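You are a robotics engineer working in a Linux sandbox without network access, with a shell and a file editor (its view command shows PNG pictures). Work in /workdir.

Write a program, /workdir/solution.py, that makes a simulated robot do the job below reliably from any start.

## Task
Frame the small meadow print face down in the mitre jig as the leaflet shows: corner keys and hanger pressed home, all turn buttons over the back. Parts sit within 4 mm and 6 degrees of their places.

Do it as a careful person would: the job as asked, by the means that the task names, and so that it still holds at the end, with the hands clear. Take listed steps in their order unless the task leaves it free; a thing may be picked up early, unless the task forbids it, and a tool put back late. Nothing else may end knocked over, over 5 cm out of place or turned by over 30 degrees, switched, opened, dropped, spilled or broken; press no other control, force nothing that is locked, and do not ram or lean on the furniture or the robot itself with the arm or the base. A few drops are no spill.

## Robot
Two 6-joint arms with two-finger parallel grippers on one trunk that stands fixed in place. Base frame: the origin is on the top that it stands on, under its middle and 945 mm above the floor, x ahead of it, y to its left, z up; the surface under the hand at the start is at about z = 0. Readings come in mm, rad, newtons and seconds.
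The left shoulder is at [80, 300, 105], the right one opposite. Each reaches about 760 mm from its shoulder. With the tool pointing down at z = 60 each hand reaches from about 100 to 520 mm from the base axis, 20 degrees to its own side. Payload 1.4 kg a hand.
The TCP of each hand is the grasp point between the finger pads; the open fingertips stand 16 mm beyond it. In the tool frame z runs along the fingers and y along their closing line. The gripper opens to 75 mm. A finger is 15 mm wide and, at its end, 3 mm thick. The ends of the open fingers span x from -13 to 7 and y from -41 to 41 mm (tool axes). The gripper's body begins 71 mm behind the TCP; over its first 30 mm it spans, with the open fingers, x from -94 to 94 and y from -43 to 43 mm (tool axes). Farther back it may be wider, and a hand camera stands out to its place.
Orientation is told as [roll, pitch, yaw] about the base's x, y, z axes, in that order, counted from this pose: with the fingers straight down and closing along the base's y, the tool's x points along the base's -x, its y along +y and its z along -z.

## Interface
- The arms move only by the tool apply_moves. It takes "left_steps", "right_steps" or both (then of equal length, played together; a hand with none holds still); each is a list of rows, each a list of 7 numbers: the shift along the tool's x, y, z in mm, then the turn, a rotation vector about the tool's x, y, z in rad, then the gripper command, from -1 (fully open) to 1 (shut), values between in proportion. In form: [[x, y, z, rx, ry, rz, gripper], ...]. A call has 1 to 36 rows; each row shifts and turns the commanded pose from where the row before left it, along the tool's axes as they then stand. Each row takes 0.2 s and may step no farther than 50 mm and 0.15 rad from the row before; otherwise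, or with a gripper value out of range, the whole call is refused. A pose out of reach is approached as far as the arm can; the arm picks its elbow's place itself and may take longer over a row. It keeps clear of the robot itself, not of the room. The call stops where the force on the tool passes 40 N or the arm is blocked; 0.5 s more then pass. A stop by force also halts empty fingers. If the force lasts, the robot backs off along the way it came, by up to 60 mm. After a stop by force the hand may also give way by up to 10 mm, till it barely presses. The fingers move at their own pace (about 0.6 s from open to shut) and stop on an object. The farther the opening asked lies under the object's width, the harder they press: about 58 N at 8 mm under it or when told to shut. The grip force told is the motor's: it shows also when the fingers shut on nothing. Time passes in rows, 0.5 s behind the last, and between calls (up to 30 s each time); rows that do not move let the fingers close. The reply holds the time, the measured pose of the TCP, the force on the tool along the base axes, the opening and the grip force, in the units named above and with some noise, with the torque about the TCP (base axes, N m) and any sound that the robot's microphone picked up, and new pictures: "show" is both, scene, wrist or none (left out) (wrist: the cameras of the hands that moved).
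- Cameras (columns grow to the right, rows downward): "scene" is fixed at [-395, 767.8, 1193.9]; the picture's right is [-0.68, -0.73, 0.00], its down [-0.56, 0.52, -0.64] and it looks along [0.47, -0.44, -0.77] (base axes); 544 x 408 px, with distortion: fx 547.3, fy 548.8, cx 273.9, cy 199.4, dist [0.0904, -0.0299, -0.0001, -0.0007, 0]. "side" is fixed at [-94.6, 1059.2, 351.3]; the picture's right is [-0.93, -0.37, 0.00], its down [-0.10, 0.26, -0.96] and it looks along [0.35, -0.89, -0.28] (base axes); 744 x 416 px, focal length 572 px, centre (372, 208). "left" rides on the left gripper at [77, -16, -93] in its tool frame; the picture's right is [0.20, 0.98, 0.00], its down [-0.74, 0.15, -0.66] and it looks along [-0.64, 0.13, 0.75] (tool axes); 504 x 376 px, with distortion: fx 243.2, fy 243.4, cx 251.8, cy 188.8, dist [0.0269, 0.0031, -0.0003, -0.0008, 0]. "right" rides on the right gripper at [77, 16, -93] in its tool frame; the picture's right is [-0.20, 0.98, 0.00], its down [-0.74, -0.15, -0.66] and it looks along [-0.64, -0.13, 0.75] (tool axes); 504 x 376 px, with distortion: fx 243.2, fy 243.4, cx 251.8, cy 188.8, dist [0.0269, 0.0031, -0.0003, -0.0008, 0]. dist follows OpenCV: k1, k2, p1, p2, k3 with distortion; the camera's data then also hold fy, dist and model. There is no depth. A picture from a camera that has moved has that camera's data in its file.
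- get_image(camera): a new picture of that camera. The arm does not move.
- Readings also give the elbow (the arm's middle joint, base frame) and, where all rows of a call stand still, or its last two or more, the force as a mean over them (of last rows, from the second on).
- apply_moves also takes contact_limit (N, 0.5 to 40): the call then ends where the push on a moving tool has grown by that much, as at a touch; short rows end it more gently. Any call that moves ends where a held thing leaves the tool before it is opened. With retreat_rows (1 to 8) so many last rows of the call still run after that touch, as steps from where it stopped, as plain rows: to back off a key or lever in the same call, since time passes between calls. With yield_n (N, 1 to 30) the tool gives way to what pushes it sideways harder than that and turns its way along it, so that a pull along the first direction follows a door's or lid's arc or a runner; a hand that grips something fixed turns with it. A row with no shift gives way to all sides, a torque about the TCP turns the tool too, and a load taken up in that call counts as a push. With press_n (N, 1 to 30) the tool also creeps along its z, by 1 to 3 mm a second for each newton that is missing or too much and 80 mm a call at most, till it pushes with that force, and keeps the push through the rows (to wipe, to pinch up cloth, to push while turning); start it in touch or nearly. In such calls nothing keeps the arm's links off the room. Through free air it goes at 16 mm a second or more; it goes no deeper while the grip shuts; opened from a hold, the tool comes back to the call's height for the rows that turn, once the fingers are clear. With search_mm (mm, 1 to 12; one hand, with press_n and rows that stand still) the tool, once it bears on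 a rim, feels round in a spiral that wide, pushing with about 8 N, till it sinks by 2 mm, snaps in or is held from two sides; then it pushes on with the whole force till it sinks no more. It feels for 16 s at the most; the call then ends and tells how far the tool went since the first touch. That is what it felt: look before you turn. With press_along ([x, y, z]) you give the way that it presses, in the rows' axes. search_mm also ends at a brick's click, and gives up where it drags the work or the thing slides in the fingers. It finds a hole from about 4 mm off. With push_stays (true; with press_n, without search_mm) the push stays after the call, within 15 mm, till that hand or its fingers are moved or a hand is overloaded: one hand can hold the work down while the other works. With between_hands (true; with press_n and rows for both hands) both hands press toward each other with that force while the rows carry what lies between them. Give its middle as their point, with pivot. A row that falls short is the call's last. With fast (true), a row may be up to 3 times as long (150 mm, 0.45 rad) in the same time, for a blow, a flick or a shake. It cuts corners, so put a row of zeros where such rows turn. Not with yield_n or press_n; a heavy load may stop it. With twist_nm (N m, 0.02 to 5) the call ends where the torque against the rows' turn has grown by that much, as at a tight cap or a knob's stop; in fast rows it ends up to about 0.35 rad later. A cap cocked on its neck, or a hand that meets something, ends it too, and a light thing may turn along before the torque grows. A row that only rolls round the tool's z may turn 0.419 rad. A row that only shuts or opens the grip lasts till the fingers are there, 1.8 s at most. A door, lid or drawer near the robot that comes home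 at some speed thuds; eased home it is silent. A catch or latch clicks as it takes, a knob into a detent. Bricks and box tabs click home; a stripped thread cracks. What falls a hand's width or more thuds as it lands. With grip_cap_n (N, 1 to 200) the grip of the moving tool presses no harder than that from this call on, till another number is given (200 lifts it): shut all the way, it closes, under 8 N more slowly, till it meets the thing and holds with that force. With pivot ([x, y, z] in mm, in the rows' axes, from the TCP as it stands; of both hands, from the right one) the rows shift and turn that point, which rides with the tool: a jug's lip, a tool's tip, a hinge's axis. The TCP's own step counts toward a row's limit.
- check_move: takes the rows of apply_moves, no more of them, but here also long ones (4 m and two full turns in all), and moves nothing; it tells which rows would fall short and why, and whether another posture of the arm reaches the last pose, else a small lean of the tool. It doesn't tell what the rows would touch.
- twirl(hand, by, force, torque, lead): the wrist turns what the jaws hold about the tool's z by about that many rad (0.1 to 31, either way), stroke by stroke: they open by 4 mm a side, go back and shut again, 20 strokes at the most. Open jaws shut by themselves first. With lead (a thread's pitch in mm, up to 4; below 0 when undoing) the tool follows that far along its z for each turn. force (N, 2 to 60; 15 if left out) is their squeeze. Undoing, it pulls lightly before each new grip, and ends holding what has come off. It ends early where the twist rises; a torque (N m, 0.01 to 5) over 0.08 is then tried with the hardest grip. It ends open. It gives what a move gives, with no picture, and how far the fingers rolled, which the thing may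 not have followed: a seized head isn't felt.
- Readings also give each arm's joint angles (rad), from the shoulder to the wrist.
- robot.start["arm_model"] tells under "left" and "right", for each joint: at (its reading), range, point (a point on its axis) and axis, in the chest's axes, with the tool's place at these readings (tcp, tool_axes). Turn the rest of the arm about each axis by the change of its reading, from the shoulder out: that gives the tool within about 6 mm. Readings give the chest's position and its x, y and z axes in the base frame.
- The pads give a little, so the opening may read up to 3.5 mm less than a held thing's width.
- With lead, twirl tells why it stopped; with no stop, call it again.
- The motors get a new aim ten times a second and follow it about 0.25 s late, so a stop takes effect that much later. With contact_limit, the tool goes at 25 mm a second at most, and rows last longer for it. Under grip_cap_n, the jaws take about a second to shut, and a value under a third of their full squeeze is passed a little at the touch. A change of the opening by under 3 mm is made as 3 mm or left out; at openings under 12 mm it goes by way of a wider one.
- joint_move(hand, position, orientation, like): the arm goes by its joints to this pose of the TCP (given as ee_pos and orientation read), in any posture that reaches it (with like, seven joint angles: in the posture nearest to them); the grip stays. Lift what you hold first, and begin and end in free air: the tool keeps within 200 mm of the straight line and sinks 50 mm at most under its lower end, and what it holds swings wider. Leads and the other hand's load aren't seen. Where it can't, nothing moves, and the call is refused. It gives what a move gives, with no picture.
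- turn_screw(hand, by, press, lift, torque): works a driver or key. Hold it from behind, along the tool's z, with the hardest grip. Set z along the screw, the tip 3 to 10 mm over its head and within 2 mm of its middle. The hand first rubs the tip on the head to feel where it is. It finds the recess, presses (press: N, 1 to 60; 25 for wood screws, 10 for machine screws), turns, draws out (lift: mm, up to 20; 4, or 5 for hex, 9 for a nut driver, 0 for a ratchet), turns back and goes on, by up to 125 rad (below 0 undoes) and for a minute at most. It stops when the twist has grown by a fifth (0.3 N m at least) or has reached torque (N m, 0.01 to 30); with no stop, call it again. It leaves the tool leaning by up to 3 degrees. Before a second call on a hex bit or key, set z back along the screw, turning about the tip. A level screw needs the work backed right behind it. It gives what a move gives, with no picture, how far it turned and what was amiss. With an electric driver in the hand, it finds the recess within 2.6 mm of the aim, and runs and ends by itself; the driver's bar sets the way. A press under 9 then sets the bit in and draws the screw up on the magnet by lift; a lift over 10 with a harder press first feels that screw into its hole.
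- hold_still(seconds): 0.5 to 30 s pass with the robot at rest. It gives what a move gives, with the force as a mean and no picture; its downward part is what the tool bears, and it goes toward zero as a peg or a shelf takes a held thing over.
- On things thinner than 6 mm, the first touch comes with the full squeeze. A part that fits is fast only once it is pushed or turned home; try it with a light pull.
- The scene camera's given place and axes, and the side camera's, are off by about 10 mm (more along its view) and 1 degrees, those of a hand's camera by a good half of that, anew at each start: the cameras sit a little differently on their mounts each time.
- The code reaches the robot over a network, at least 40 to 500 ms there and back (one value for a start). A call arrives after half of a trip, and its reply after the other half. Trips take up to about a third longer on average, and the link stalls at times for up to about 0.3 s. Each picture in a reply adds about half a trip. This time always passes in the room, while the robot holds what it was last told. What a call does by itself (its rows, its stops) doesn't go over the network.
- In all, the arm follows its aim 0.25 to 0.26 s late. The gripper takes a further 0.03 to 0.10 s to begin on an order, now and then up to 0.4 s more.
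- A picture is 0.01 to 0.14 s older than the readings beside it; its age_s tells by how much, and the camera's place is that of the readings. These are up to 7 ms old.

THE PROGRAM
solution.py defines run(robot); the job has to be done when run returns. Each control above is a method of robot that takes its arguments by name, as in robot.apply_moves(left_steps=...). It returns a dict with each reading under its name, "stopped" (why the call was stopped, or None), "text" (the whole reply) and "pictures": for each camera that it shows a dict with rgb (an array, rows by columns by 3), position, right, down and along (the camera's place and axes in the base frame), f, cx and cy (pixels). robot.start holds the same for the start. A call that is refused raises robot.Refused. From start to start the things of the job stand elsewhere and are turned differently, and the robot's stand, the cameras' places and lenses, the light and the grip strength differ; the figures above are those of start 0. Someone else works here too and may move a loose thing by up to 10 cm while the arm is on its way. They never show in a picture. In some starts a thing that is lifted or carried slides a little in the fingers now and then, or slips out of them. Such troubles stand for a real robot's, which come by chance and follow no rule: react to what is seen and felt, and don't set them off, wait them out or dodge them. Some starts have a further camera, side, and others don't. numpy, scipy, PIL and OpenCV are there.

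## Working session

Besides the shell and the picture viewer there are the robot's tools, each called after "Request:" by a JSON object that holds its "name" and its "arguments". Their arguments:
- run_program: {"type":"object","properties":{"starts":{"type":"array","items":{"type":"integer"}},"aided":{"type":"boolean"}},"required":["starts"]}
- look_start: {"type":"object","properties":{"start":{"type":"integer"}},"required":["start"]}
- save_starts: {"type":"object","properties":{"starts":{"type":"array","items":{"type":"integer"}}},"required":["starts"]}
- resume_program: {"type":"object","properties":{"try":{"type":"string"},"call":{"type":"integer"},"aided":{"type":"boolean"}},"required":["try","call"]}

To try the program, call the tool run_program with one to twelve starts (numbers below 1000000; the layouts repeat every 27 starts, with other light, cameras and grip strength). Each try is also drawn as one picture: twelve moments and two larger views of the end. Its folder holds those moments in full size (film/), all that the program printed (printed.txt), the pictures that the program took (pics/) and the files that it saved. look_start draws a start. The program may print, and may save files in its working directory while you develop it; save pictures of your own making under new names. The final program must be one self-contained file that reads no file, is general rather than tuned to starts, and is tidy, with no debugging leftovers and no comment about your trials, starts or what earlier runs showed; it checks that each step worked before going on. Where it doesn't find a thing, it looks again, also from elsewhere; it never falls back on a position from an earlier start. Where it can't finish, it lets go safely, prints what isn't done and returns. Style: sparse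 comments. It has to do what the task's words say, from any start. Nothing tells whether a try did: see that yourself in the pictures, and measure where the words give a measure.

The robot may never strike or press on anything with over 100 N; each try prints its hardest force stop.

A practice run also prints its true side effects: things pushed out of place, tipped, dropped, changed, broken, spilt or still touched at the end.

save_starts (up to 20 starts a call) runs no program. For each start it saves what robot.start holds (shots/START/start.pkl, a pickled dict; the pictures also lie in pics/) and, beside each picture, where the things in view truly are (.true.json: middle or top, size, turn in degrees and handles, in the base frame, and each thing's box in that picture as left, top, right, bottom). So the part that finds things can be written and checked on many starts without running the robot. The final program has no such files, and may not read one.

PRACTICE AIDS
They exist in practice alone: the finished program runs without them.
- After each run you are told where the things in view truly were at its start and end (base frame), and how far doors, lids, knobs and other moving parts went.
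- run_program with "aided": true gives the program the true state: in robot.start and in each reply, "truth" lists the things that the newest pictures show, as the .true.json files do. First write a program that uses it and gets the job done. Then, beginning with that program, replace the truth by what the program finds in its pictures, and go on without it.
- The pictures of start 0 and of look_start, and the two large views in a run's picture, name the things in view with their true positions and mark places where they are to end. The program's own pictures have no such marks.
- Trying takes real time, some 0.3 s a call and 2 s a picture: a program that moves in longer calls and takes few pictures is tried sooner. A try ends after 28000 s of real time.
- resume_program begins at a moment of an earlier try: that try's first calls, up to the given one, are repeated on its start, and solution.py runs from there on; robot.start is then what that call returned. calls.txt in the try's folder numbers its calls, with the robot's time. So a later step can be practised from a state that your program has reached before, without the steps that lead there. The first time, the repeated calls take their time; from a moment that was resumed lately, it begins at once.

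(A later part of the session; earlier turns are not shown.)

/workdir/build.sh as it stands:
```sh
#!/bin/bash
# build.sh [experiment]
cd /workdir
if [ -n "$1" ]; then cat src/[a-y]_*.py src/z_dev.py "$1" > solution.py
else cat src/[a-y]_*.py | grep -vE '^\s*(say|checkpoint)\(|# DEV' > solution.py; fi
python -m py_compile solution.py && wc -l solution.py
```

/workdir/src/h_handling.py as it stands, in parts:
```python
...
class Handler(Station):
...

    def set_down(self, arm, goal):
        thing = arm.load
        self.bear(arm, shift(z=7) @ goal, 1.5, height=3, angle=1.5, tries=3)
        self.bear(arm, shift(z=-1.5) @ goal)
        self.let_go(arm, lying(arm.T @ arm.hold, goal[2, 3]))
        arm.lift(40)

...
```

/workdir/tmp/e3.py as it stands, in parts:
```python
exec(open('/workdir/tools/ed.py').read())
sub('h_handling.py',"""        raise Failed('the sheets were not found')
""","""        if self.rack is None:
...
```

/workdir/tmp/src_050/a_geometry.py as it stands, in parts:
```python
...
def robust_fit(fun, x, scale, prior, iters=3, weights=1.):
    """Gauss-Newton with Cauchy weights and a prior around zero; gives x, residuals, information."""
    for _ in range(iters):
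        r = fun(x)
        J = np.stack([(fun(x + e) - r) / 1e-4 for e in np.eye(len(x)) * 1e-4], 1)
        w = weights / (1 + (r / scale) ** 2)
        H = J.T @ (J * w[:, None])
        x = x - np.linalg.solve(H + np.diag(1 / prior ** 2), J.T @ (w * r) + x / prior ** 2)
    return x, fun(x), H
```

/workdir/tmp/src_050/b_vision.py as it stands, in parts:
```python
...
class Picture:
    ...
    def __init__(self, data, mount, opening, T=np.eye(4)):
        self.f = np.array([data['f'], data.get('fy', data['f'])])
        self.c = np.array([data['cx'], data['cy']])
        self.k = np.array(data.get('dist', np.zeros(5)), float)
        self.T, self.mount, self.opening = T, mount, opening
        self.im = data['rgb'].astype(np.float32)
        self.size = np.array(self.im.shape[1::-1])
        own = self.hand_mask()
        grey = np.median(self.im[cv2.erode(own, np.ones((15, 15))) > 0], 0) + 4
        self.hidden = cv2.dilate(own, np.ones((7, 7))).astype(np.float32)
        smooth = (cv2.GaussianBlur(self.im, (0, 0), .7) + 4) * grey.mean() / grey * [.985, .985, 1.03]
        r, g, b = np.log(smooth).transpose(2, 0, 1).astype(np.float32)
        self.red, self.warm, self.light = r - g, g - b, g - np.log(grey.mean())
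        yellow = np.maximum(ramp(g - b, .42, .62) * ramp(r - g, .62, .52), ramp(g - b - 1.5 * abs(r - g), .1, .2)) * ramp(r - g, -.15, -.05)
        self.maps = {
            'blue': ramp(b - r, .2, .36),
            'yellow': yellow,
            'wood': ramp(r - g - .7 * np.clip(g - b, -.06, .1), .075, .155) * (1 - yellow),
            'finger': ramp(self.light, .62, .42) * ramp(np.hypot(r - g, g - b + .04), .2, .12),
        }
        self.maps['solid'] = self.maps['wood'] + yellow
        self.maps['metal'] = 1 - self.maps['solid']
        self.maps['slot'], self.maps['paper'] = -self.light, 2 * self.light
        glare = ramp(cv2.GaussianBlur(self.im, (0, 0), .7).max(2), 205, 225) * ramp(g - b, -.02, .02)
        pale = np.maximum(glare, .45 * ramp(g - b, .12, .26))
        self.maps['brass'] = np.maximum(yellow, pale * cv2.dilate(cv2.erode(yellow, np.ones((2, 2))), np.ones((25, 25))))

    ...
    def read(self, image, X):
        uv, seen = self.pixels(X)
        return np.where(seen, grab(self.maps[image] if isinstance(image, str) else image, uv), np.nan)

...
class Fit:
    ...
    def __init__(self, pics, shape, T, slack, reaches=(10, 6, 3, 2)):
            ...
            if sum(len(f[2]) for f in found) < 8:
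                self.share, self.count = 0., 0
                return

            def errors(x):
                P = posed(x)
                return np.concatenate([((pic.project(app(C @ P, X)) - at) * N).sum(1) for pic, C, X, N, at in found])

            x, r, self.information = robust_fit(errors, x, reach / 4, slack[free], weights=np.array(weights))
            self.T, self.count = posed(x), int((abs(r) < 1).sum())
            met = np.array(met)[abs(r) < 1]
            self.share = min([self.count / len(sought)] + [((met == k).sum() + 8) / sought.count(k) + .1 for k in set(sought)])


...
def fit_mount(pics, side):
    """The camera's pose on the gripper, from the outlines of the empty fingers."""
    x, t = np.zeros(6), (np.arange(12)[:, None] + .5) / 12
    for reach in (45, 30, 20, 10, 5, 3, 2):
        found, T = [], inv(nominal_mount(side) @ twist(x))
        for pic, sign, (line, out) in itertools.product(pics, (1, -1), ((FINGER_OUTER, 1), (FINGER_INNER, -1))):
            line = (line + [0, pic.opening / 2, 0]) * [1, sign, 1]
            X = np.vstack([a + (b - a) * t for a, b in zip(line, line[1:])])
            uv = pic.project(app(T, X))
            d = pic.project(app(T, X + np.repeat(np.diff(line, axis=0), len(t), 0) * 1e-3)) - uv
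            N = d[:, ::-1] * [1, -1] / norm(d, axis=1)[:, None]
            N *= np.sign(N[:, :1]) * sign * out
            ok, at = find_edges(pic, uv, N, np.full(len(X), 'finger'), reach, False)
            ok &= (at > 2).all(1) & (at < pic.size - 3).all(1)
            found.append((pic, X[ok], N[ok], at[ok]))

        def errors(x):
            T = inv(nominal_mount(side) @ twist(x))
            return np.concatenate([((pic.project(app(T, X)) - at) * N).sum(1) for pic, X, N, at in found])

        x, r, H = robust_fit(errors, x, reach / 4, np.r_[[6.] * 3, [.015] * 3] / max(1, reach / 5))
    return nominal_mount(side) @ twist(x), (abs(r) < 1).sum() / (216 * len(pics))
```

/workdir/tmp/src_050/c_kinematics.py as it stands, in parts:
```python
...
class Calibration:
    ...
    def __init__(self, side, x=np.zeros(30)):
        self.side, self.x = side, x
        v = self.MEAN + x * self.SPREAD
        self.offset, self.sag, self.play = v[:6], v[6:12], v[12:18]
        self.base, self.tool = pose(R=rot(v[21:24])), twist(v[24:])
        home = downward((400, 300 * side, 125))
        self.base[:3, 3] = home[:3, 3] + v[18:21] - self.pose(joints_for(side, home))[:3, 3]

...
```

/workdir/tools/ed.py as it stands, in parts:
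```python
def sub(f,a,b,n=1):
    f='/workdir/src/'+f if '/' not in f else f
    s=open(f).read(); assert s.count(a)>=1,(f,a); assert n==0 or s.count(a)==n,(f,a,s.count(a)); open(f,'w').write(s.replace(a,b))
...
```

```bash
cd /workdir && grep -n "\.light\|robust_fit(" solution.py | cut -c1-150; python - <<'EOF'
exec(open('tools/ed.py').read())
sub('b_vision.py',"        self.red, self.warm, self.light = r - g, g - b, g - np.log(grey.mean())\n","        light = g - np.log(grey.mean())\n")
sub('b_vision.py',"self.light","light",0)
sub('b_vision.py',"x, r, self.information = robust_fit","x, r = robust_fit")
sub('b_vision.py',"x, r, H = robust_fit","x, r = robust_fit")
sub('a_geometry.py',"gives x, residuals, information.","gives x and the residuals.")
sub('a_geometry.py',"""        H = J.T @ (J * w[:, None])
        x = x - np.linalg.solve(H + np.diag(1 / prior ** 2), J.T @ (w * r) + x / prior ** 2)
    return x, fun(x), H
""","""        x = x - np.linalg.solve(J.T @ (J * w[:, None]) + np.diag(1 / prior ** 2), J.T @ (w * r) + x / prior ** 2)
    return x, fun(x)
""")
sub('c_kinematics.py',"self.side, self.x = side, x","self.side = side")
sub('h_handling.py',"""    def set_down(self, arm, goal):
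        thing = arm.load
""","""    def set_down(self, arm, goal):
""")
EOF
./build.sh; python tools/unused.py; grep -n "\.light\|\.red\b\|\.warm\|cal\.x\|\.information" solution.py; cat tmp/t_mock.py | head -30
```

```text
96:def robust_fit(fun, x, scale, prior, iters=3, weights=1.):
137:        self.red, self.warm, self.light = r - g, g - b, g - np.log(grey.mean())
143:            'finger': ramp(self.light, .62, .42) * ramp(np.hypot(r - g, g - b + .04), .2, .12),
147:        self.maps['slot'], self.maps['paper'] = -self.light, 2 * self.light
347:            x, r, self.information = robust_fit(errors, x, reach / 4, slack[free], weights=np.array(weights))
403:        x, r, H = robust_fit(errors, x, reach / 4, np.r_[[6.] * 3, [.015] * 3] / max(1, reach / 5))
504:    x = robust_fit(errors, x, 1e3, np.ones(63), 1)[0]
505:    x = robust_fit(errors, x, 4., np.ones(63), 2)[0]
2194 solution.py
unused def run
longest 145 29
src=open('/workdir/tmp/t_plan.py').read().split("if __name__")[0]; exec(src)
import traceback
_S={'calls':0}
j=setup(2); P=loadpics('024_start2')
j.robot.r['pictures']={'left':P[36].data,'right':P[53].data}; j.calibrated=True
for a in j.arms: a.aim_known=True; a.park(); a.look()
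for t in j.named(*LENGTHS): j.forget(t)
for name,slot in SIDES.values(): t=Thing(KINDS[name],None); j.put(t,j.jig@slot); t.placed=True
def attempt(f,*a):
    try: print(f.__name__,f(*a))
    except Failed as e: print(f.__name__,'Failed',e)
goal=j.jig@CORNERS[0]@shift(z=16)
k,thing,((arm,i),T,last)=j.next_carry([('key',goal)],Counter())
attempt(j.pick,arm,thing,i)
arm.load,arm.hold=thing,inv(thing.kind.grasps[i][1]); arm.gap=20; arm.lift(60)
attempt(j.carry,arm,T); attempt(j.press_key,arm,T)
print(arm.load, j.robot.n)
arm.load=thing; arm.gap=20; print(j.recover(arm,thing,Failed('x')), thing.T[:3,3])
attempt(j.search,{'key':5},np.array([300,-300,0.]))
thing=j.named('hanger')[0]; goal=j.jig@shift(POST_AT,0,DEPTH)
k,thing,((arm,i),T,last)=j.next_carry([('hanger',goal)],Counter())
arm.load,arm.hold=thing,inv(thing.kind.grasps[i][1]); arm.gap=18
attempt(j.carry,arm,T); attempt(j.press_hanger,arm,T)
for a in j.arms: attempt(j.withdraw,a)
```

Request:
{"name": "run_program", "arguments": {"starts": [1000,1001,1002,1003,1004,1005,1006,1007,1008,1009]}}

```text
start 1000: the program ran to its end; ended at 1583 s after 958 calls; force stops 0; side effects: none; picture: runs/051_start1000/film.png
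truly, at the start (base frame, mm): long walnut moulding middle [264.0, 86.0, 11.0], turned 8.0 degrees; short walnut moulding middle [497.0, 304.0, 11.0], turned 8.0 degrees; long walnut moulding middle [309.0, 456.0, 11.0], turned 13.0 degrees; short walnut moulding middle [319.0, 229.0, 11.0], turned -5.0 degrees; acrylic glazing middle [478.0, -409.0, 70.0], turned 14.0 degrees; window mount middle [496.0, -479.0, 70.0], turned 14.0 degrees; small meadow print middle [469.0, -375.0, 70.0], turned 14.0 degrees; foam filler sheet middle [487.0, -446.0, 70.0], turned 14.0 degrees; hardboard back middle [506.0, -517.0, 70.0], turned 14.0 degrees; dovetail key middle [177.0, -503.0, 8.0], turned 178.0 degrees; dovetail key middle [217.0, -246.0, 8.0], turned 38.0 degrees; dovetail key middle [262.0, -472.0, 8.0], turned 22.0 degrees; dovetail key middle [285.0, -312.0, 8.0], turned 165.0 degrees; press-on hanger middle [350.0, -568.0, 5.0], turned -145.0 degrees; sixth turn button middle [329.0, 230.0, 26.0], turned to 0.0 degrees (shut 0.0, open 110.0); third turn button middle [507.0, 307.0, 26.0], turned to 0.0 degrees (shut 0.0, open 110.0)
truly, at the end (base frame, mm): long walnut moulding middle [374.0, -85.0, 23.0], turned 90.0 degrees; short walnut moulding middle [301.0, 14.0, 23.0], turned 180.0 degrees; long walnut moulding middle [226.0, -86.0, 23.0], turned -90.0 degrees; short walnut moulding middle [300.0, -185.0, 23.0], turned 0.0 degrees; acrylic glazing middle [300.0, -86.0, 21.0], turned -90.0 degrees; window mount middle [300.0, -86.0, 23.0], turned -90.0 degrees; small meadow print middle [301.0, -84.0, 25.0], turned -90.0 degrees; foam filler sheet middle [300.0, -86.0, 28.0], turned -90.0 degrees; hardboard back middle [300.0, -86.0, 35.0],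 turned -90.0 degrees; dovetail key middle [226.0, 14.0, 28.0], turned 91.0 degrees; dovetail key middle [225.0, -185.0, 28.0], turned 0.0 degrees; dovetail key middle [374.0, -185.0, 28.0], turned 89.0 degrees; dovetail key middle [375.0, 14.0, 28.0], turned -178.0 degrees; press-on hanger middle [332.0, -86.0, 38.0], turned -90.0 degrees; wave print middle [293.0, 585.0, 21.0], turned -90.0 degrees; bow print middle [293.0, 675.0, 21.0], turned -90.0 degrees
truly, parts that move: sixth turn button turns from 0 (shut) to 110 (open) degrees: 0 at the start, 0 to 89.5 on the way, 89.5 at the end; third turn button turns from 0 (shut) to 110 (open) degrees: 0 at the start, 0 to 89.8 on the way, 89.8 at the end; fourth turn button turns from 0 (shut) to 110 (open) degrees: 0 at the start, 0 to 89.6 on the way, 89.6 at the end; fifth turn button turns from 0 (shut) to 110 (open) degrees: 0 at the start, 0 to 89.8 on the way, 89.8 at the end; first turn button turns from 0 (shut) to 110 (open) degrees: 0 at the start, 0 to 90.2 on the way, 90.2 at the end; second turn button turns from 0 (shut) to 110 (open) degrees: 0 at the start, 0 to 90 on the way, 90 at the end
The print is framed.

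start 1001: the program ran to its end; ended at 2141 s after 1114 calls; force stops 0; side effects: none; picture: runs/051_start1001/film.png
truly, at the start (base frame, mm): long walnut moulding middle [313.0, 233.0, 11.0], turned -6.0 degrees; short walnut moulding middle [356.0, 306.0, 11.0], turned -1.0 degrees; long walnut moulding middle [399.0, 440.0, 11.0], turned -30.0 degrees; short walnut moulding middle [250.0, 127.0, 11.0], turned 10.0 degrees; acrylic glazing middle [463.0, -399.0, 70.0], turned 18.0 degrees; window mount middle [485.0, -468.0, 70.0], turned 18.0 degrees; small meadow print middle [451.0, -366.0, 70.0], turned 18.0 degrees; foam filler sheet middle [475.0, -435.0, 70.0], turned 18.0 degrees; hardboard back middle [498.0, -505.0, 70.0], turned 18.0 degrees; dovetail key middle [335.0, -472.0, 8.0], turned -69.0 degrees; dovetail key middle [248.0, -455.0, 8.0], turned 114.0 degrees; dovetail key middle [111.0, -184.0, 8.0], turned 1.0 degrees; dovetail key middle [391.0, -238.0, 8.0], turned 142.0 degrees; press-on hanger middle [118.0, -528.0, 5.0], turned 91.0 degrees; third turn button middle [367.0, 308.0, 26.0], turned to 0.0 degrees (shut 0.0, open 110.0); second turn button middle [362.0, 231.0, 26.0], turned to 0.0 degrees (shut 0.0, open 110.0)
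truly, at the end (base frame, mm): long walnut moulding middle [374.0, -86.0, 23.0], turned 90.0 degrees; short walnut moulding middle [300.0, 14.0, 23.0], turned 180.0 degrees; long walnut moulding middle [226.0, -86.0, 23.0], turned -90.0 degrees; short walnut moulding middle [300.0, -185.0, 23.0], turned 0.0 degrees; acrylic glazing middle [301.0, -86.0, 21.0], turned -90.0 degrees; window mount middle [301.0, -86.0, 23.0], turned -90.0 degrees; small meadow print middle [301.0, -85.0, 25.0], turned -90.0 degrees; foam filler sheet middle [300.0, -86.0, 28.0], turned -90.0 degrees; hardboard back middle [300.0, -87.0, 35.0], turned -90.0 degrees; dovetail key middle [226.0, 14.0, 28.0], turned 91.0 degrees; dovetail key middle [375.0, 15.0, 28.0], turned -179.0 degrees; dovetail key middle [375.0, -186.0, 28.0], turned 89.0 degrees; dovetail key middle [225.0, -185.0, 28.0], turned -180.0 degrees; press-on hanger middle [332.0, -87.0, 38.0], turned -90.0 degrees; wave print middle [293.0, 585.0, 21.0], turned -90.0 degrees; bow print middle [293.0, 675.0, 21.0], turned -90.0 degrees
truly, parts that move: third turn button turns from 0 (shut) to 110 (open) degrees: 0 at the start, 0 to 89.5 on the way, 89.5 at the end; second turn button turns from 0 (shut) to 110 (open) degrees: 0 at the start, 0 to 90.4 on the way, 90.4 at the end; fourth turn button turns from 0 (shut) to 110 (open) degrees: 0 at the start, 0 to 89.3 on the way, 88.9 at the end; first turn button turns from 0 (shut) to 110 (open) degrees: 0 at the start, 0 to 89.6 on the way, 89.6 at the end; sixth turn button turns from 0 (shut) to 110 (open) degrees: 0 at the start, 0 to 89.4 on the way, 89.4 at the end; fifth turn button turns from 0 (shut) to 110 (open) degrees: 0 at the start, 0 to 89.6 on the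 way, 89.6 at the end
The print is framed.

start 1002: the program ran to its end; ended at 2058 s after 1077 calls; force stops 0; side effects: none; picture: runs/051_start1002/film.png
truly, at the start (base frame, mm): long walnut moulding middle [334.0, 416.0, 11.0], turned -10.0 degrees; short walnut moulding middle [303.0, 492.0, 11.0], turned 3.0 degrees; long walnut moulding middle [348.0, 594.0, 11.0], turned -27.0 degrees; short walnut moulding middle [252.0, 339.0, 11.0], turned -178.0 degrees; acrylic glazing middle [436.0, -223.0, 70.0], turned 0.0 degrees; window mount middle [436.0, -295.0, 70.0], turned 0.0 degrees; small meadow print middle [436.0, -187.0, 70.0], turned 0.0 degrees; foam filler sheet middle [436.0, -260.0, 70.0], turned 0.0 degrees; hardboard back middle [435.0, -334.0, 70.0], turned 0.0 degrees; dovetail key middle [383.0, -390.0, 8.0], turned -86.0 degrees; dovetail key middle [333.0, -74.0, 8.0], turned -151.0 degrees; dovetail key middle [196.0, -358.0, 8.0], turned -151.0 degrees; dovetail key middle [404.0, -50.0, 8.0], turned 144.0 degrees; press-on hanger middle [152.0, -269.0, 5.0], turned -74.0 degrees; second turn button middle [383.0, 409.0, 26.0], turned to 0.0 degrees (shut 0.0, open 110.0); first turn button middle [305.0, 423.0, 26.0], turned to 0.0 degrees (shut 0.0, open 110.0)
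truly, at the end (base frame, mm): long walnut moulding middle [226.0, 115.0, 23.0], turned -90.0 degrees; short walnut moulding middle [300.0, 15.0, 23.0], turned 0.0 degrees; long walnut moulding middle [374.0, 115.0, 23.0], turned 90.0 degrees; short walnut moulding middle [300.0, 215.0, 23.0], turned -180.0 degrees; window mount middle [300.0, 114.0, 23.0], turned -90.0 degrees; small meadow print middle [301.0, 116.0, 25.0], turned -90.0 degrees; foam filler sheet middle [299.0, 114.0, 28.0], turned -90.0 degrees; hardboard back middle [298.0, 114.0, 35.0], turned -90.0 degrees; dovetail key middle [225.0, 15.0, 28.0], turned 0.0 degrees; dovetail key middle [374.0, 215.0, 28.0], turned 1.0 degrees; dovetail key middle [374.0, 15.0, 28.0], turned -88.0 degrees; dovetail key middle [225.0, 215.0, 28.0], turned -90.0 degrees; press-on hanger middle [330.0, 114.0, 38.0], turned -91.0 degrees; sixth turn button middle [300.0, 202.0, 38.0], turned to 89.6 degrees (shut 0.0, open 110.0); first turn button middle [238.0, 154.0, 38.0], turned to 89.7 degrees (shut 0.0, open 110.0); slotted sheet holder middle [436.0, -260.0, 13.0], turned -90.0 degrees
truly, parts that move: second turn button turns from 0 (shut) to 110 (open) degrees: 0 at the start, 0 to 89.3 on the way, 89.3 at the end; first turn button turns from 0 (shut) to 110 (open) degrees: 0 at the start, 0 to 89.7 on the way, 89.7 at the end; sixth turn button turns from 0 (shut) to 110 (open) degrees: 0 at the start, 0 to 89.7 on the way, 89.6 at the end; third turn button turns from 0 (shut) to 110 (open) degrees: 0 at the start, 0 to 89.3 on the way, 89.3 at the end; fourth turn button turns from 0 (shut) to 110 (open) degrees: 0 at the start, 0 to 89.5 on the way, 89.5 at the end; fifth turn button turns from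 0 (shut) to 110 (open) degrees: 0 at the start, 0 to 89.3 on the way, 89.3 at the end
The print is framed.

start 1003: the program ran to its end; ended at 1534 s after 952 calls; force stops 0; side effects: none; picture: runs/051_start1003/film.png
truly, at the start (base frame, mm): long walnut moulding middle [283.0, 107.0, 11.0], turned -167.0 degrees; short walnut moulding middle [359.0, 297.0, 11.0], turned 0.0 degrees; long walnut moulding middle [323.0, 399.0, 11.0], turned -27.0 degrees; short walnut moulding middle [333.0, 209.0, 11.0], turned -161.0 degrees; acrylic glazing middle [440.0, -385.0, 70.0], turned 0.0 degrees; window mount middle [440.0, -457.0, 70.0], turned 0.0 degrees; small meadow print middle [440.0, -349.0, 70.0], turned 0.0 degrees; foam filler sheet middle [440.0, -422.0, 70.0], turned 0.0 degrees; hardboard back middle [440.0, -497.0, 70.0], turned 0.0 degrees; dovetail key middle [309.0, -443.0, 8.0], turned 95.0 degrees; dovetail key middle [283.0, -283.0, 8.0], turned 89.0 degrees; dovetail key middle [174.0, -334.0, 8.0], turned 98.0 degrees; dovetail key middle [297.0, -593.0, 8.0], turned -50.0 degrees; press-on hanger middle [124.0, -475.0, 5.0], turned 156.0 degrees; third turn button middle [369.0, 299.0, 26.0], turned to 0.0 degrees (shut 0.0, open 110.0); fifth turn button middle [368.0, 378.0, 26.0], turned to 0.0 degrees (shut 0.0, open 110.0)
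truly, at the end (base frame, mm): long walnut moulding middle [374.0, -86.0, 23.0], turned 90.0 degrees; short walnut moulding middle [299.0, -185.0, 23.0], turned 0.0 degrees; long walnut moulding middle [226.0, -85.0, 23.0], turned -90.0 degrees; short walnut moulding middle [301.0, 14.0, 23.0], turned 180.0 degrees; acrylic glazing middle [301.0, -86.0, 21.0], turned -90.0 degrees; window mount middle [300.0, -85.0, 23.0], turned -90.0 degrees; small meadow print middle [301.0, -84.0, 25.0], turned -90.0 degrees; foam filler sheet middle [300.0, -86.0, 28.0], turned -90.0 degrees; hardboard back middle [299.0, -86.0, 35.0], turned -90.0 degrees; dovetail key middle [225.0, -185.0, 28.0], turned 0.0 degrees; dovetail key middle [375.0, 14.0, 28.0], turned 180.0 degrees; dovetail key middle [226.0, 15.0, 28.0], turned 90.0 degrees; dovetail key middle [374.0, -186.0, 28.0], turned -91.0 degrees; press-on hanger middle [330.0, -85.0, 38.0], turned -89.0 degrees; wave print middle [293.0, 585.0, 21.0], turned -90.0 degrees; third turn button middle [300.0, -173.0, 38.0], turned to 89.5 degrees (shut 0.0, open 110.0)
truly, parts that move: third turn button turns from 0 (shut) to 110 (open) degrees: 0 at the start, 0 to 89.5 on the way, 89.5 at the end; fifth turn button turns from 0 (shut) to 110 (open) degrees: 0 at the start, 0 to 89.8 on the way, 89.8 at the end; fourth turn button turns from 0 (shut) to 110 (open) degrees: 0 at the start, 0 to 90 on the way, 90 at the end; sixth turn button turns from 0 (shut) to 110 (open) degrees: 0 at the start, 0 to 90 on the way, 90 at the end; second turn button turns from 0 (shut) to 110 (open) degrees: 0 at the start, 0 to 91.1 on the way, 91.1 at the end; first turn button turns from 0 (shut) to 110 (open) degrees: 0 at the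 start, 0 to 89.9 on the way, 89.9 at the end
The print is framed.

start 1004: the program ran to its end; ended at 1877 s after 881 calls; force stops 0; side effects: none; picture: runs/051_start1004/film.png
truly, at the start (base frame, mm): long walnut moulding middle [408.0, 188.0, 11.0], turned -6.0 degrees; short walnut moulding middle [117.0, 103.0, 11.0], turned 174.0 degrees; long walnut moulding middle [394.0, 398.0, 11.0], turned 19.0 degrees; short walnut moulding middle [323.0, 276.0, 11.0], turned -178.0 degrees; acrylic glazing middle [450.0, -386.0, 70.0], turned -4.0 degrees; window mount middle [445.0, -458.0, 70.0], turned -4.0 degrees; small meadow print middle [453.0, -350.0, 70.0], turned -4.0 degrees; foam filler sheet middle [448.0, -423.0, 70.0], turned -4.0 degrees; hardboard back middle [442.0, -497.0, 70.0], turned -4.0 degrees; dovetail key middle [151.0, -534.0, 8.0], turned -5.0 degrees; dovetail key middle [371.0, -556.0, 8.0], turned 15.0 degrees; dovetail key middle [345.0, -274.0, 8.0], turned -63.0 degrees; dovetail key middle [174.0, -475.0, 8.0], turned -60.0 degrees; press-on hanger middle [279.0, -469.0, 5.0], turned 3.0 degrees; sixth turn button middle [313.0, 274.0, 26.0], turned to 0.0 degrees (shut 0.0, open 110.0); fourth turn button middle [366.0, 390.0, 26.0], turned to 0.0 degrees (shut 0.0, open 110.0)
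truly, at the end (base frame, mm): long walnut moulding middle [226.0, -85.0, 23.0], turned -90.0 degrees; short walnut moulding middle [299.0, -185.0, 23.0], turned 0.0 degrees; long walnut moulding middle [374.0, -85.0, 23.0], turned 90.0 degrees; short walnut moulding middle [301.0, 14.0, 23.0], turned 180.0 degrees; acrylic glazing middle [301.0, -86.0, 21.0], turned -91.0 degrees; window mount middle [300.0, -86.0, 23.0], turned -91.0 degrees; small meadow print middle [300.0, -85.0, 25.0], turned -91.0 degrees; foam filler sheet middle [299.0, -86.0, 28.0], turned -90.0 degrees; hardboard back middle [299.0, -86.0, 35.0], turned -90.0 degrees; dovetail key middle [374.0, -185.0, 28.0], turned 90.0 degrees; dovetail key middle [225.0, -185.0, 28.0], turned -1.0 degrees; dovetail key middle [226.0, 15.0, 28.0], turned 90.0 degrees; dovetail key middle [375.0, 15.0, 28.0], turned 0.0 degrees; press-on hanger middle [331.0, -86.0, 38.0], turned -90.0 degrees; wave print middle [293.0, 585.0, 21.0], turned -90.0 degrees; bow print middle [293.0, 675.0, 21.0], turned -90.0 degrees
truly, parts that move: sixth turn button turns from 0 (shut) to 110 (open) degrees: 0 at the start, 0 to 89.8 on the way, 89.8 at the end; fourth turn button turns from 0 (shut) to 110 (open) degrees: 0 at the start, 0 to 89.6 on the way, 89.6 at the end; third turn button turns from 0 (shut) to 110 (open) degrees: 0 at the start, 0 to 89.5 on the way, 89.5 at the end; first turn button turns from 0 (shut) to 110 (open) degrees: 0 at the start, 0 to 89.8 on the way, 89.8 at the end; second turn button turns from 0 (shut) to 110 (open) degrees: 0 at the start, 0 to 90.1 on the way, 90.1 at the end; fifth turn button turns from 0 (shut) to 110 (open) degrees: 0 at the start, 0 to 89.8 on the way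, 89.8 at the end
The print is framed.

start 1005: the program ran to its end; ended at 1522 s after 920 calls; force stops 0; side effects: none; picture: runs/051_start1005/film.png
truly, at the start (base frame, mm): long walnut moulding middle [283.0, 121.0, 11.0], turned 14.0 degrees; short walnut moulding middle [338.0, 303.0, 11.0], turned -8.0 degrees; long walnut moulding middle [386.0, 377.0, 11.0], turned 0.0 degrees; short walnut moulding middle [333.0, 213.0, 11.0], turned -4.0 degrees; acrylic glazing middle [412.0, -379.0, 70.0], turned -11.0 degrees; window mount middle [398.0, -450.0, 70.0], turned -11.0 degrees; small meadow print middle [418.0, -344.0, 70.0], turned -11.0 degrees; foam filler sheet middle [404.0, -416.0, 70.0], turned -11.0 degrees; hardboard back middle [390.0, -488.0, 70.0], turned -11.0 degrees; dovetail key middle [447.0, -548.0, 8.0], turned 168.0 degrees; dovetail key middle [309.0, -275.0, 8.0], turned 74.0 degrees; dovetail key middle [395.0, -582.0, 8.0], turned 137.0 degrees; press-on hanger middle [260.0, -268.0, 5.0], turned -104.0 degrees; third turn button middle [348.0, 303.0, 26.0], turned to 0.0 degrees (shut 0.0, open 110.0); fifth turn button middle [435.0, 379.0, 26.0], turned to 0.0 degrees (shut 0.0, open 110.0); fourth turn button middle [356.0, 379.0, 26.0], turned to 0.0 degrees (shut 0.0, open 110.0)
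truly, at the end (base frame, mm): long walnut moulding middle [374.0, -85.0, 23.0], turned 90.0 degrees; short walnut moulding middle [300.0, -185.0, 23.0], turned 0.0 degrees; long walnut moulding middle [226.0, -85.0, 23.0], turned -90.0 degrees; short walnut moulding middle [300.0, 14.0, 23.0], turned 180.0 degrees; acrylic glazing middle [301.0, -86.0, 21.0], turned -90.0 degrees; window mount middle [300.0, -86.0, 23.0], turned -90.0 degrees; small meadow print middle [299.0, -86.0, 25.0], turned -90.0 degrees; foam filler sheet middle [299.0, -86.0, 28.0], turned -90.0 degrees; hardboard back middle [299.0, -86.0, 35.0], turned -90.0 degrees; dovetail key middle [375.0, -185.0, 28.0], turned -90.0 degrees; dovetail key middle [225.0, -185.0, 28.0], turned 179.0 degrees; dovetail key middle [225.0, 15.0, 28.0], turned 89.0 degrees; dovetail key middle [375.0, 15.0, 28.0], turned -179.0 degrees; press-on hanger middle [330.0, -86.0, 38.0], turned -90.0 degrees; wave print middle [293.0, 585.0, 21.0], turned -90.0 degrees; slotted sheet holder middle [404.0, -416.0, 13.0], turned -101.0 degrees
truly, parts that move: third turn button turns from 0 (shut) to 110 (open) degrees: 0 at the start, 0 to 89.5 on the way, 89.5 at the end; fifth turn button turns from 0 (shut) to 110 (open) degrees: 0 at the start, 0 to 89.5 on the way, 89.5 at the end; fourth turn button turns from 0 (shut) to 110 (open) degrees: 0 at the start, 0 to 89.3 on the way, 89.3 at the end; first turn button turns from 0 (shut) to 110 (open) degrees: 0 at the start, 0 to 89.6 on the way, 89.6 at the end; sixth turn button turns from 0 (shut) to 110 (open) degrees: 0 at the start, 0 to 89.4 on the way, 89.4 at the end; second turn button turns from 0 (shut) to 110 (open) degrees: 0 at the start, 0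 to 89.9 on the way, 89.9 at the end
The print is framed.

start 1006: the program ran to its end; ended at 1483 s after 922 calls; force stops 0; side effects: none; picture: runs/051_start1006/film.png
truly, at the start (base frame, mm): long walnut moulding middle [499.0, 367.0, 11.0], turned -4.0 degrees; short walnut moulding middle [485.0, 456.0, 11.0], turned 15.0 degrees; long walnut moulding middle [390.0, 604.0, 11.0], turned 0.0 degrees; short walnut moulding middle [176.0, 458.0, 11.0], turned 159.0 degrees; acrylic glazing middle [507.0, -185.0, 70.0], turned -3.0 degrees; window mount middle [504.0, -259.0, 70.0], turned -3.0 degrees; small meadow print middle [510.0, -151.0, 70.0], turned -3.0 degrees; foam filler sheet middle [506.0, -224.0, 70.0], turned -3.0 degrees; hardboard back middle [502.0, -298.0, 70.0], turned -3.0 degrees; dovetail key middle [375.0, -236.0, 8.0], turned -85.0 degrees; dovetail key middle [258.0, -115.0, 8.0], turned -38.0 degrees; dovetail key middle [103.0, -151.0, 8.0], turned -64.0 degrees; dovetail key middle [337.0, -305.0, 8.0], turned -58.0 degrees; press-on hanger middle [306.0, -352.0, 5.0], turned -94.0 degrees; first turn button middle [470.0, 371.0, 26.0], turned to 0.0 degrees (shut 0.0, open 110.0); second turn button middle [549.0, 366.0, 26.0], turned to 0.0 degrees (shut 0.0, open 110.0)
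truly, at the end (base frame, mm): long walnut moulding middle [226.0, 114.0, 23.0], turned -90.0 degrees; short walnut moulding middle [300.0, 15.0, 23.0], turned 0.0 degrees; long walnut moulding middle [374.0, 115.0, 23.0], turned 90.0 degrees; short walnut moulding middle [300.0, 214.0, 23.0], turned 180.0 degrees; acrylic glazing middle [301.0, 116.0, 21.0], turned -90.0 degrees; window mount middle [301.0, 113.0, 23.0], turned -90.0 degrees; small meadow print middle [299.0, 114.0, 25.0], turned -90.0 degrees; foam filler sheet middle [300.0, 114.0, 28.0], turned -90.0 degrees; hardboard back middle [300.0, 114.0, 35.0], turned -90.0 degrees; dovetail key middle [225.0, 15.0, 28.0], turned -179.0 degrees; dovetail key middle [374.0, 215.0, 28.0], turned -178.0 degrees; dovetail key middle [374.0, 15.0, 28.0], turned 90.0 degrees; dovetail key middle [225.0, 214.0, 28.0], turned -90.0 degrees; press-on hanger middle [332.0, 114.0, 38.0], turned -89.0 degrees; sixth turn button middle [300.0, 202.0, 38.0], turned to 90.0 degrees (shut 0.0, open 110.0); first turn button middle [238.0, 154.0, 38.0], turned to 89.5 degrees (shut 0.0, open 110.0)
truly, parts that move: first turn button turns from 0 (shut) to 110 (open) degrees: 0 at the start, 0 to 89.5 on the way, 89.5 at the end; second turn button turns from 0 (shut) to 110 (open) degrees: 0 at the start, 0 to 89.5 on the way, 89.5 at the end; sixth turn button turns from 0 (shut) to 110 (open) degrees: 0 at the start, 0 to 90 on the way, 90 at the end; fourth turn button turns from 0 (shut) to 110 (open) degrees: 0 at the start, 0 to 89.8 on the way, 89.8 at the end; third turn button turns from 0 (shut) to 110 (open) degrees: 0 at the start, 0 to 89.1 on the way, 89.1 at the end; fifth turn button turns from 0 (shut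) to 110 (open) degrees: 0 at the start, 0 to 89.7 on the way, 89.7 at the end
The print is framed.

start 1007: the program ran to its end; ended at 1987 s after 989 calls; force stops 0; side effects: none; picture: runs/051_start1007/film.png
truly, at the start (base frame, mm): long walnut moulding middle [289.0, 147.0, 11.0], turned -2.0 degrees; short walnut moulding middle [375.0, 287.0, 11.0], turned -1.0 degrees; long walnut moulding middle [453.0, 390.0, 11.0], turned 21.0 degrees; short walnut moulding middle [267.0, 214.0, 11.0], turned 7.0 degrees; acrylic glazing middle [421.0, -389.0, 70.0], turned -3.0 degrees; window mount middle [417.0, -461.0, 70.0], turned -3.0 degrees; small meadow print middle [423.0, -353.0, 70.0], turned -3.0 degrees; foam filler sheet middle [419.0, -426.0, 70.0], turned -3.0 degrees; hardboard back middle [416.0, -500.0, 70.0], turned -3.0 degrees; dovetail key middle [216.0, -312.0, 8.0], turned -154.0 degrees; dovetail key middle [165.0, -196.0, 8.0], turned 175.0 degrees; dovetail key middle [488.0, -579.0, 8.0], turned -149.0 degrees; press-on hanger middle [389.0, -273.0, 5.0], turned 82.0 degrees; third turn button middle [385.0, 289.0, 26.0], turned to 0.0 degrees (shut 0.0, open 110.0); fourth turn button middle [425.0, 382.0, 26.0], turned to 0.0 degrees (shut 0.0, open 110.0); sixth turn button middle [277.0, 218.0, 26.0], turned to 0.0 degrees (shut 0.0, open 110.0)
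truly, at the end (base frame, mm): long walnut moulding middle [374.0, -85.0, 23.0], turned 90.0 degrees; short walnut moulding middle [300.0, 15.0, 23.0], turned -180.0 degrees; long walnut moulding middle [226.0, -85.0, 23.0], turned -90.0 degrees; short walnut moulding middle [300.0, -185.0, 23.0], turned 0.0 degrees; acrylic glazing middle [300.0, -86.0, 21.0], turned -90.0 degrees; window mount middle [300.0, -86.0, 23.0], turned -90.0 degrees; small meadow print middle [300.0, -86.0, 25.0], turned -90.0 degrees; foam filler sheet middle [299.0, -86.0, 28.0], turned -90.0 degrees; hardboard back middle [299.0, -86.0, 35.0], turned -90.0 degrees; dovetail key middle [225.0, -185.0, 28.0], turned 0.0 degrees; dovetail key middle [374.0, 15.0, 28.0], turned -179.0 degrees; dovetail key middle [374.0, -185.0, 28.0], turned -89.0 degrees; dovetail key middle [225.0, 15.0, 28.0], turned 91.0 degrees; press-on hanger middle [331.0, -86.0, 38.0], turned -91.0 degrees; wave print middle [293.0, 585.0, 21.0], turned -90.0 degrees; slotted sheet holder middle [419.0, -426.0, 13.0], turned -93.0 degrees
truly, parts that move: third turn button turns from 0 (shut) to 110 (open) degrees: 0 at the start, 0 to 89.5 on the way, 89.5 at the end; fourth turn button turns from 0 (shut) to 110 (open) degrees: 0 at the start, 0 to 89.5 on the way, 89.5 at the end; sixth turn button turns from 0 (shut) to 110 (open) degrees: 0 at the start, 0 to 89.4 on the way, 89.4 at the end; first turn button turns from 0 (shut) to 110 (open) degrees: 0 at the start, 0 to 89.8 on the way, 89.8 at the end; second turn button turns from 0 (shut) to 110 (open) degrees: 0 at the start, 0 to 89.9 on the way, 89.9 at the end; fifth turn button turns from 0 (shut) to 110 (open) degrees: 0 at the start, 0 to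 89.6 on the way, 89.6 at the end
The print is framed.

start 1008: the program ran to its end; ended at 1480 s after 894 calls; force stops 0; side effects: none; picture: runs/051_start1008/film.png
truly, at the start (base frame, mm): long walnut moulding middle [207.0, 97.0, 11.0], turned 31.0 degrees; short walnut moulding middle [402.0, 296.0, 11.0], turned -4.0 degrees; long walnut moulding middle [255.0, 370.0, 11.0], turned 3.0 degrees; short walnut moulding middle [341.0, 237.0, 11.0], turned 4.0 degrees; acrylic glazing middle [464.0, -381.0, 70.0], turned -6.0 degrees; window mount middle [457.0, -453.0, 70.0], turned -6.0 degrees; small meadow print middle [468.0, -345.0, 70.0], turned -6.0 degrees; foam filler sheet middle [460.0, -418.0, 70.0], turned -6.0 degrees; hardboard back middle [453.0, -492.0, 70.0], turned -6.0 degrees; dovetail key middle [297.0, -327.0, 8.0], turned 172.0 degrees; dovetail key middle [174.0, -485.0, 8.0], turned -26.0 degrees; dovetail key middle [465.0, -578.0, 8.0], turned -8.0 degrees; dovetail key middle [405.0, -568.0, 8.0], turned -24.0 degrees; press-on hanger middle [326.0, -463.0, 5.0], turned 49.0 degrees; third turn button middle [413.0, 297.0, 26.0], turned to 0.0 degrees (shut 0.0, open 110.0); sixth turn button middle [351.0, 239.0, 26.0], turned to 0.0 degrees (shut 0.0, open 110.0)
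truly, at the end (base frame, mm): long walnut moulding middle [374.0, -85.0, 23.0], turned 90.0 degrees; short walnut moulding middle [301.0, 15.0, 23.0], turned 180.0 degrees; long walnut moulding middle [226.0, -85.0, 23.0], turned -90.0 degrees; short walnut moulding middle [300.0, -185.0, 23.0], turned 0.0 degrees; acrylic glazing middle [301.0, -86.0, 21.0], turned -90.0 degrees; window mount middle [300.0, -86.0, 23.0], turned -90.0 degrees; small meadow print middle [301.0, -86.0, 25.0], turned -90.0 degrees; foam filler sheet middle [300.0, -86.0, 28.0], turned -90.0 degrees; hardboard back middle [300.0, -85.0, 35.0], turned -90.0 degrees; dovetail key middle [374.0, -185.0, 28.0], turned 90.0 degrees; dovetail key middle [375.0, 15.0, 28.0], turned 0.0 degrees; dovetail key middle [225.0, -185.0, 28.0], turned 179.0 degrees; dovetail key middle [226.0, 15.0, 28.0], turned -90.0 degrees; press-on hanger middle [332.0, -86.0, 38.0], turned -90.0 degrees; wave print middle [293.0, 585.0, 21.0], turned -90.0 degrees; bow print middle [293.0, 675.0, 21.0], turned -90.0 degrees
truly, parts that move: third turn button turns from 0 (shut) to 110 (open) degrees: 0 at the start, 0 to 89.6 on the way, 89.6 at the end; sixth turn button turns from 0 (shut) to 110 (open) degrees: 0 at the start, 0 to 89.5 on the way, 89.5 at the end; fourth turn button turns from 0 (shut) to 110 (open) degrees: 0 at the start, 0 to 89.9 on the way, 89.9 at the end; fifth turn button turns from 0 (shut) to 110 (open) degrees: 0 at the start, 0 to 89.7 on the way, 89.7 at the end; second turn button turns from 0 (shut) to 110 (open) degrees: 0 at the start, 0 to 90 on the way, 90 at the end; first turn button turns from 0 (shut) to 110 (open) degrees: 0 at the start, 0 to 89.8 on the way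, 89.7 at the end
The print is framed.

start 1009: the program ran to its end; ended at 1861 s after 919 calls; force stops 0; side effects: none; picture: runs/051_start1009/film.png
truly, at the start (base frame, mm): long walnut moulding middle [299.0, 358.0, 11.0], turned 2.0 degrees; short walnut moulding middle [367.0, 502.0, 11.0], turned 1.0 degrees; long walnut moulding middle [466.0, 614.0, 11.0], turned -147.0 degrees; short walnut moulding middle [386.0, 427.0, 11.0], turned 1.0 degrees; acrylic glazing middle [468.0, -203.0, 70.0], turned 1.0 degrees; window mount middle [469.0, -273.0, 70.0], turned 1.0 degrees; small meadow print middle [468.0, -167.0, 70.0], turned 1.0 degrees; foam filler sheet middle [468.0, -240.0, 70.0], turned 1.0 degrees; hardboard back middle [469.0, -314.0, 70.0], turned 1.0 degrees; dovetail key middle [132.0, 68.0, 8.0], turned -35.0 degrees; dovetail key middle [381.0, -386.0, 8.0], turned -65.0 degrees; dovetail key middle [226.0, -284.0, 8.0], turned -92.0 degrees; dovetail key middle [240.0, -87.0, 8.0], turned 96.0 degrees; press-on hanger middle [363.0, -74.0, 5.0], turned 38.0 degrees; second turn button middle [348.0, 362.0, 26.0], turned to 0.0 degrees (shut 0.0, open 110.0); slotted sheet holder middle [468.0, -240.0, 13.0], turned -89.0 degrees
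truly, at the end (base frame, mm): long walnut moulding middle [374.0, 115.0, 23.0], turned 90.0 degrees; short walnut moulding middle [300.0, 215.0, 23.0], turned -180.0 degrees; long walnut moulding middle [226.0, 115.0, 23.0], turned -90.0 degrees; short walnut moulding middle [300.0, 15.0, 23.0], turned 0.0 degrees; acrylic glazing middle [300.0, 114.0, 21.0], turned -90.0 degrees; window mount middle [299.0, 114.0, 23.0], turned -90.0 degrees; small meadow print middle [300.0, 114.0, 25.0], turned -90.0 degrees; foam filler sheet middle [299.0, 114.0, 28.0], turned -90.0 degrees; hardboard back middle [298.0, 114.0, 35.0], turned -90.0 degrees; dovetail key middle [374.0, 15.0, 28.0], turned 90.0 degrees; dovetail key middle [226.0, 15.0, 28.0], turned 0.0 degrees; dovetail key middle [225.0, 215.0, 28.0], turned -91.0 degrees; dovetail key middle [374.0, 215.0, 28.0], turned -180.0 degrees; press-on hanger middle [330.0, 114.0, 38.0], turned -90.0 degrees; third turn button middle [300.0, 202.0, 38.0], turned to 89.7 degrees (shut 0.0, open 110.0); fourth turn button middle [238.0, 154.0, 38.0], turned to 89.7 degrees (shut 0.0, open 110.0)
truly, parts that move: second turn button turns from 0 (shut) to 110 (open) degrees: 0 at the start, 0 to 89.6 on the way, 89.6 at the end; first turn button turns from 0 (shut) to 110 (open) degrees: 0 at the start, 0 to 89.8 on the way, 89.8 at the end; sixth turn button turns from 0 (shut) to 110 (open) degrees: 0 at the start, 0 to 89.5 on the way, 89.5 at the end; third turn button turns from 0 (shut) to 110 (open) degrees: 0 at the start, 0 to 89.7 on the way, 89.7 at the end; fifth turn button turns from 0 (shut) to 110 (open) degrees: 0 at the start, 0 to 89.5 on the way, 89.5 at the end; fourth turn button turns from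 0 (shut) to 110 (open) degrees: 0 at the start, 0 to 89.7 on the way, 89.7 at the end
The print is framed.
```

View /workdir/runs/051_start1002/film.png

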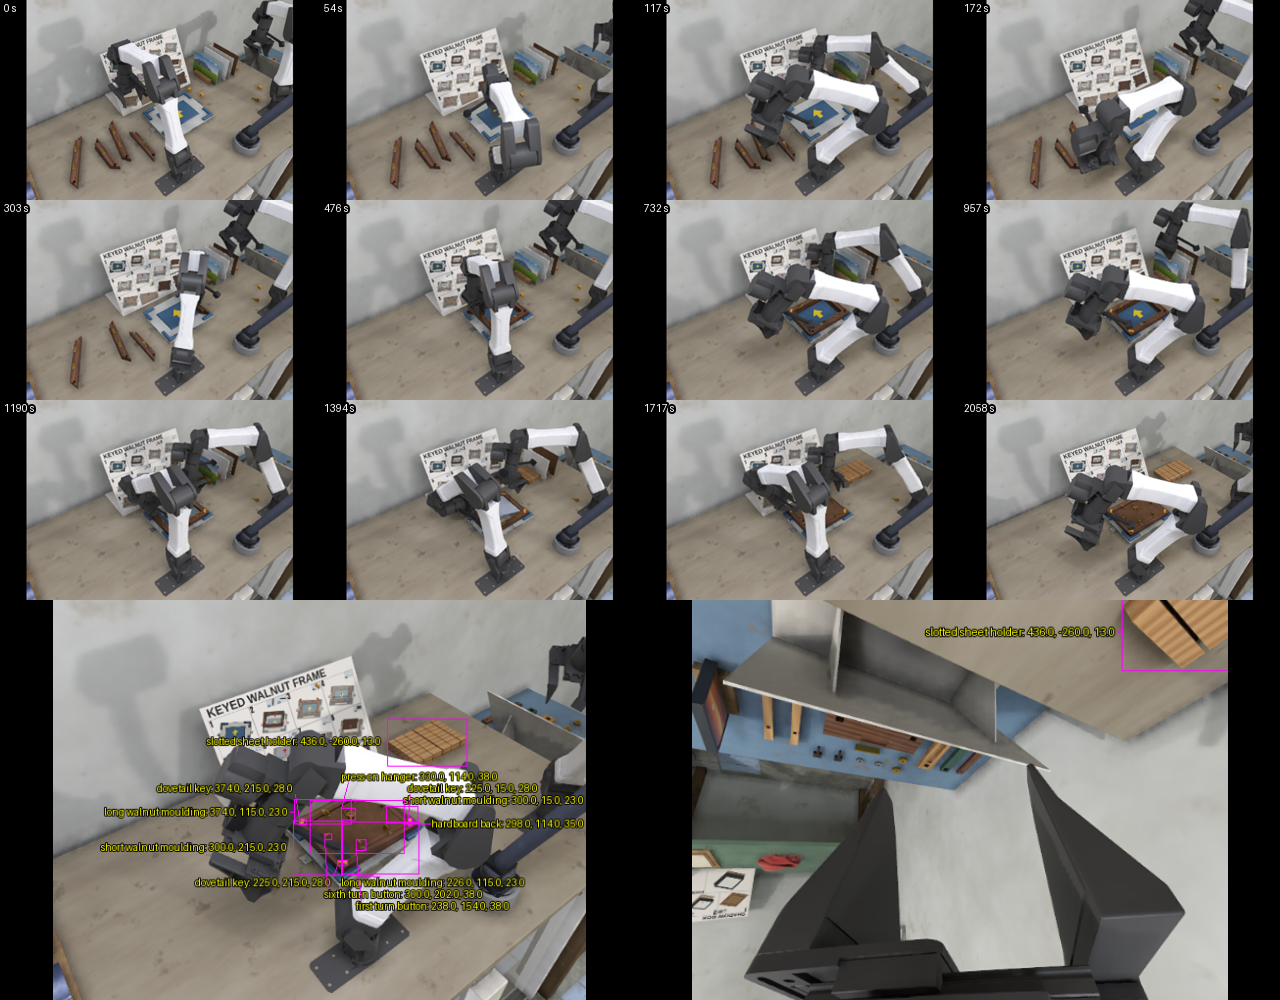

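```bash
cd /workdir && cp solution.py tmp/final_051.py && cp -r src tmp/src_051 && ls runs/051_start1002 runs/051_start1002/pics | head -30; ls tmp | tr '\n' ' '; head -30 runs/051_start1002/calls.txt
```

```text
runs/051_start1002:
calls.txt
film
film.png
pics
printed.txt
solution.py

runs/051_start1002/pics:
000_left.json
000_left.png
000_right.json
000_right.png
000_scene.json
000_scene.png
000_side.json
000_side.png
011_left.json
011_left.png
015_left.json
015_left.png
019_left.json
019_left.png
023_left.json
023_left.png
027_left.json
027_left.png
030_left.json
030_left.png
034_left.json
D.pkl M4.pkl V.pkl a.png b.png cal.pkl e1.py e2.py e3.py ep_left.pkl ep_right.pkl final_051.py fing.py fing2.py fing3.py fr.py g.py jigcal.pkl m1.txt m2.txt o.png o1.txt o2.txt p1.txt p2.txt plan_a.txt plan_b.txt s.py s1.py s2.py sc0.png sc1.png sc2.png sd0.png seat.py src_024 src_028 src_029 src_034 src_038 src_042 src_047 src_048 src_050 src_051 t.py t1.py t107.py t118.py t118b.py t127.py t2.py t3.py t4.py t5.py t6.py t75.py t_body.py t_body2.py t_body3.py t_body4.py t_body5.py t_diag.py t_hang.py t_leaf.py t_mock.py t_moved.py t_plan.py t_rack.py t_rack2.py t_small2.py t_tip.py t_tip2.py t_truth.py t_v.py v.py v1.py v10.py v11.py v2.py v3.py v4.py v5.py v6.py v7.py v8.py v9.py x.pkl 1 1.9 s apply_moves
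2 3.8 s apply_moves
3 4.8 s joint_move
4 8.2 s apply_moves
5 9.3 s joint_move
6 12.2 s apply_moves
7 17.1 s apply_moves
8 18.2 s apply_moves
9 18.6 s get_image
10 24.0 s apply_moves
11 25.1 s apply_moves
12 25.5 s get_image
13 29.5 s apply_moves
14 30.6 s apply_moves
15 30.9 s get_image
16 34.9 s apply_moves
17 36.0 s apply_moves
18 36.4 s get_image
19 39.2 s apply_moves
20 40.3 s apply_moves
21 40.7 s get_image
22 43.2 s apply_moves
23 44.3 s apply_moves
24 44.7 s get_image
25 48.0 s apply_moves
26 49.1 s apply_moves
27 49.5 s get_image
28 54.1 s apply_moves
29 55.2 s apply_moves
30 55.6 s get_image
```

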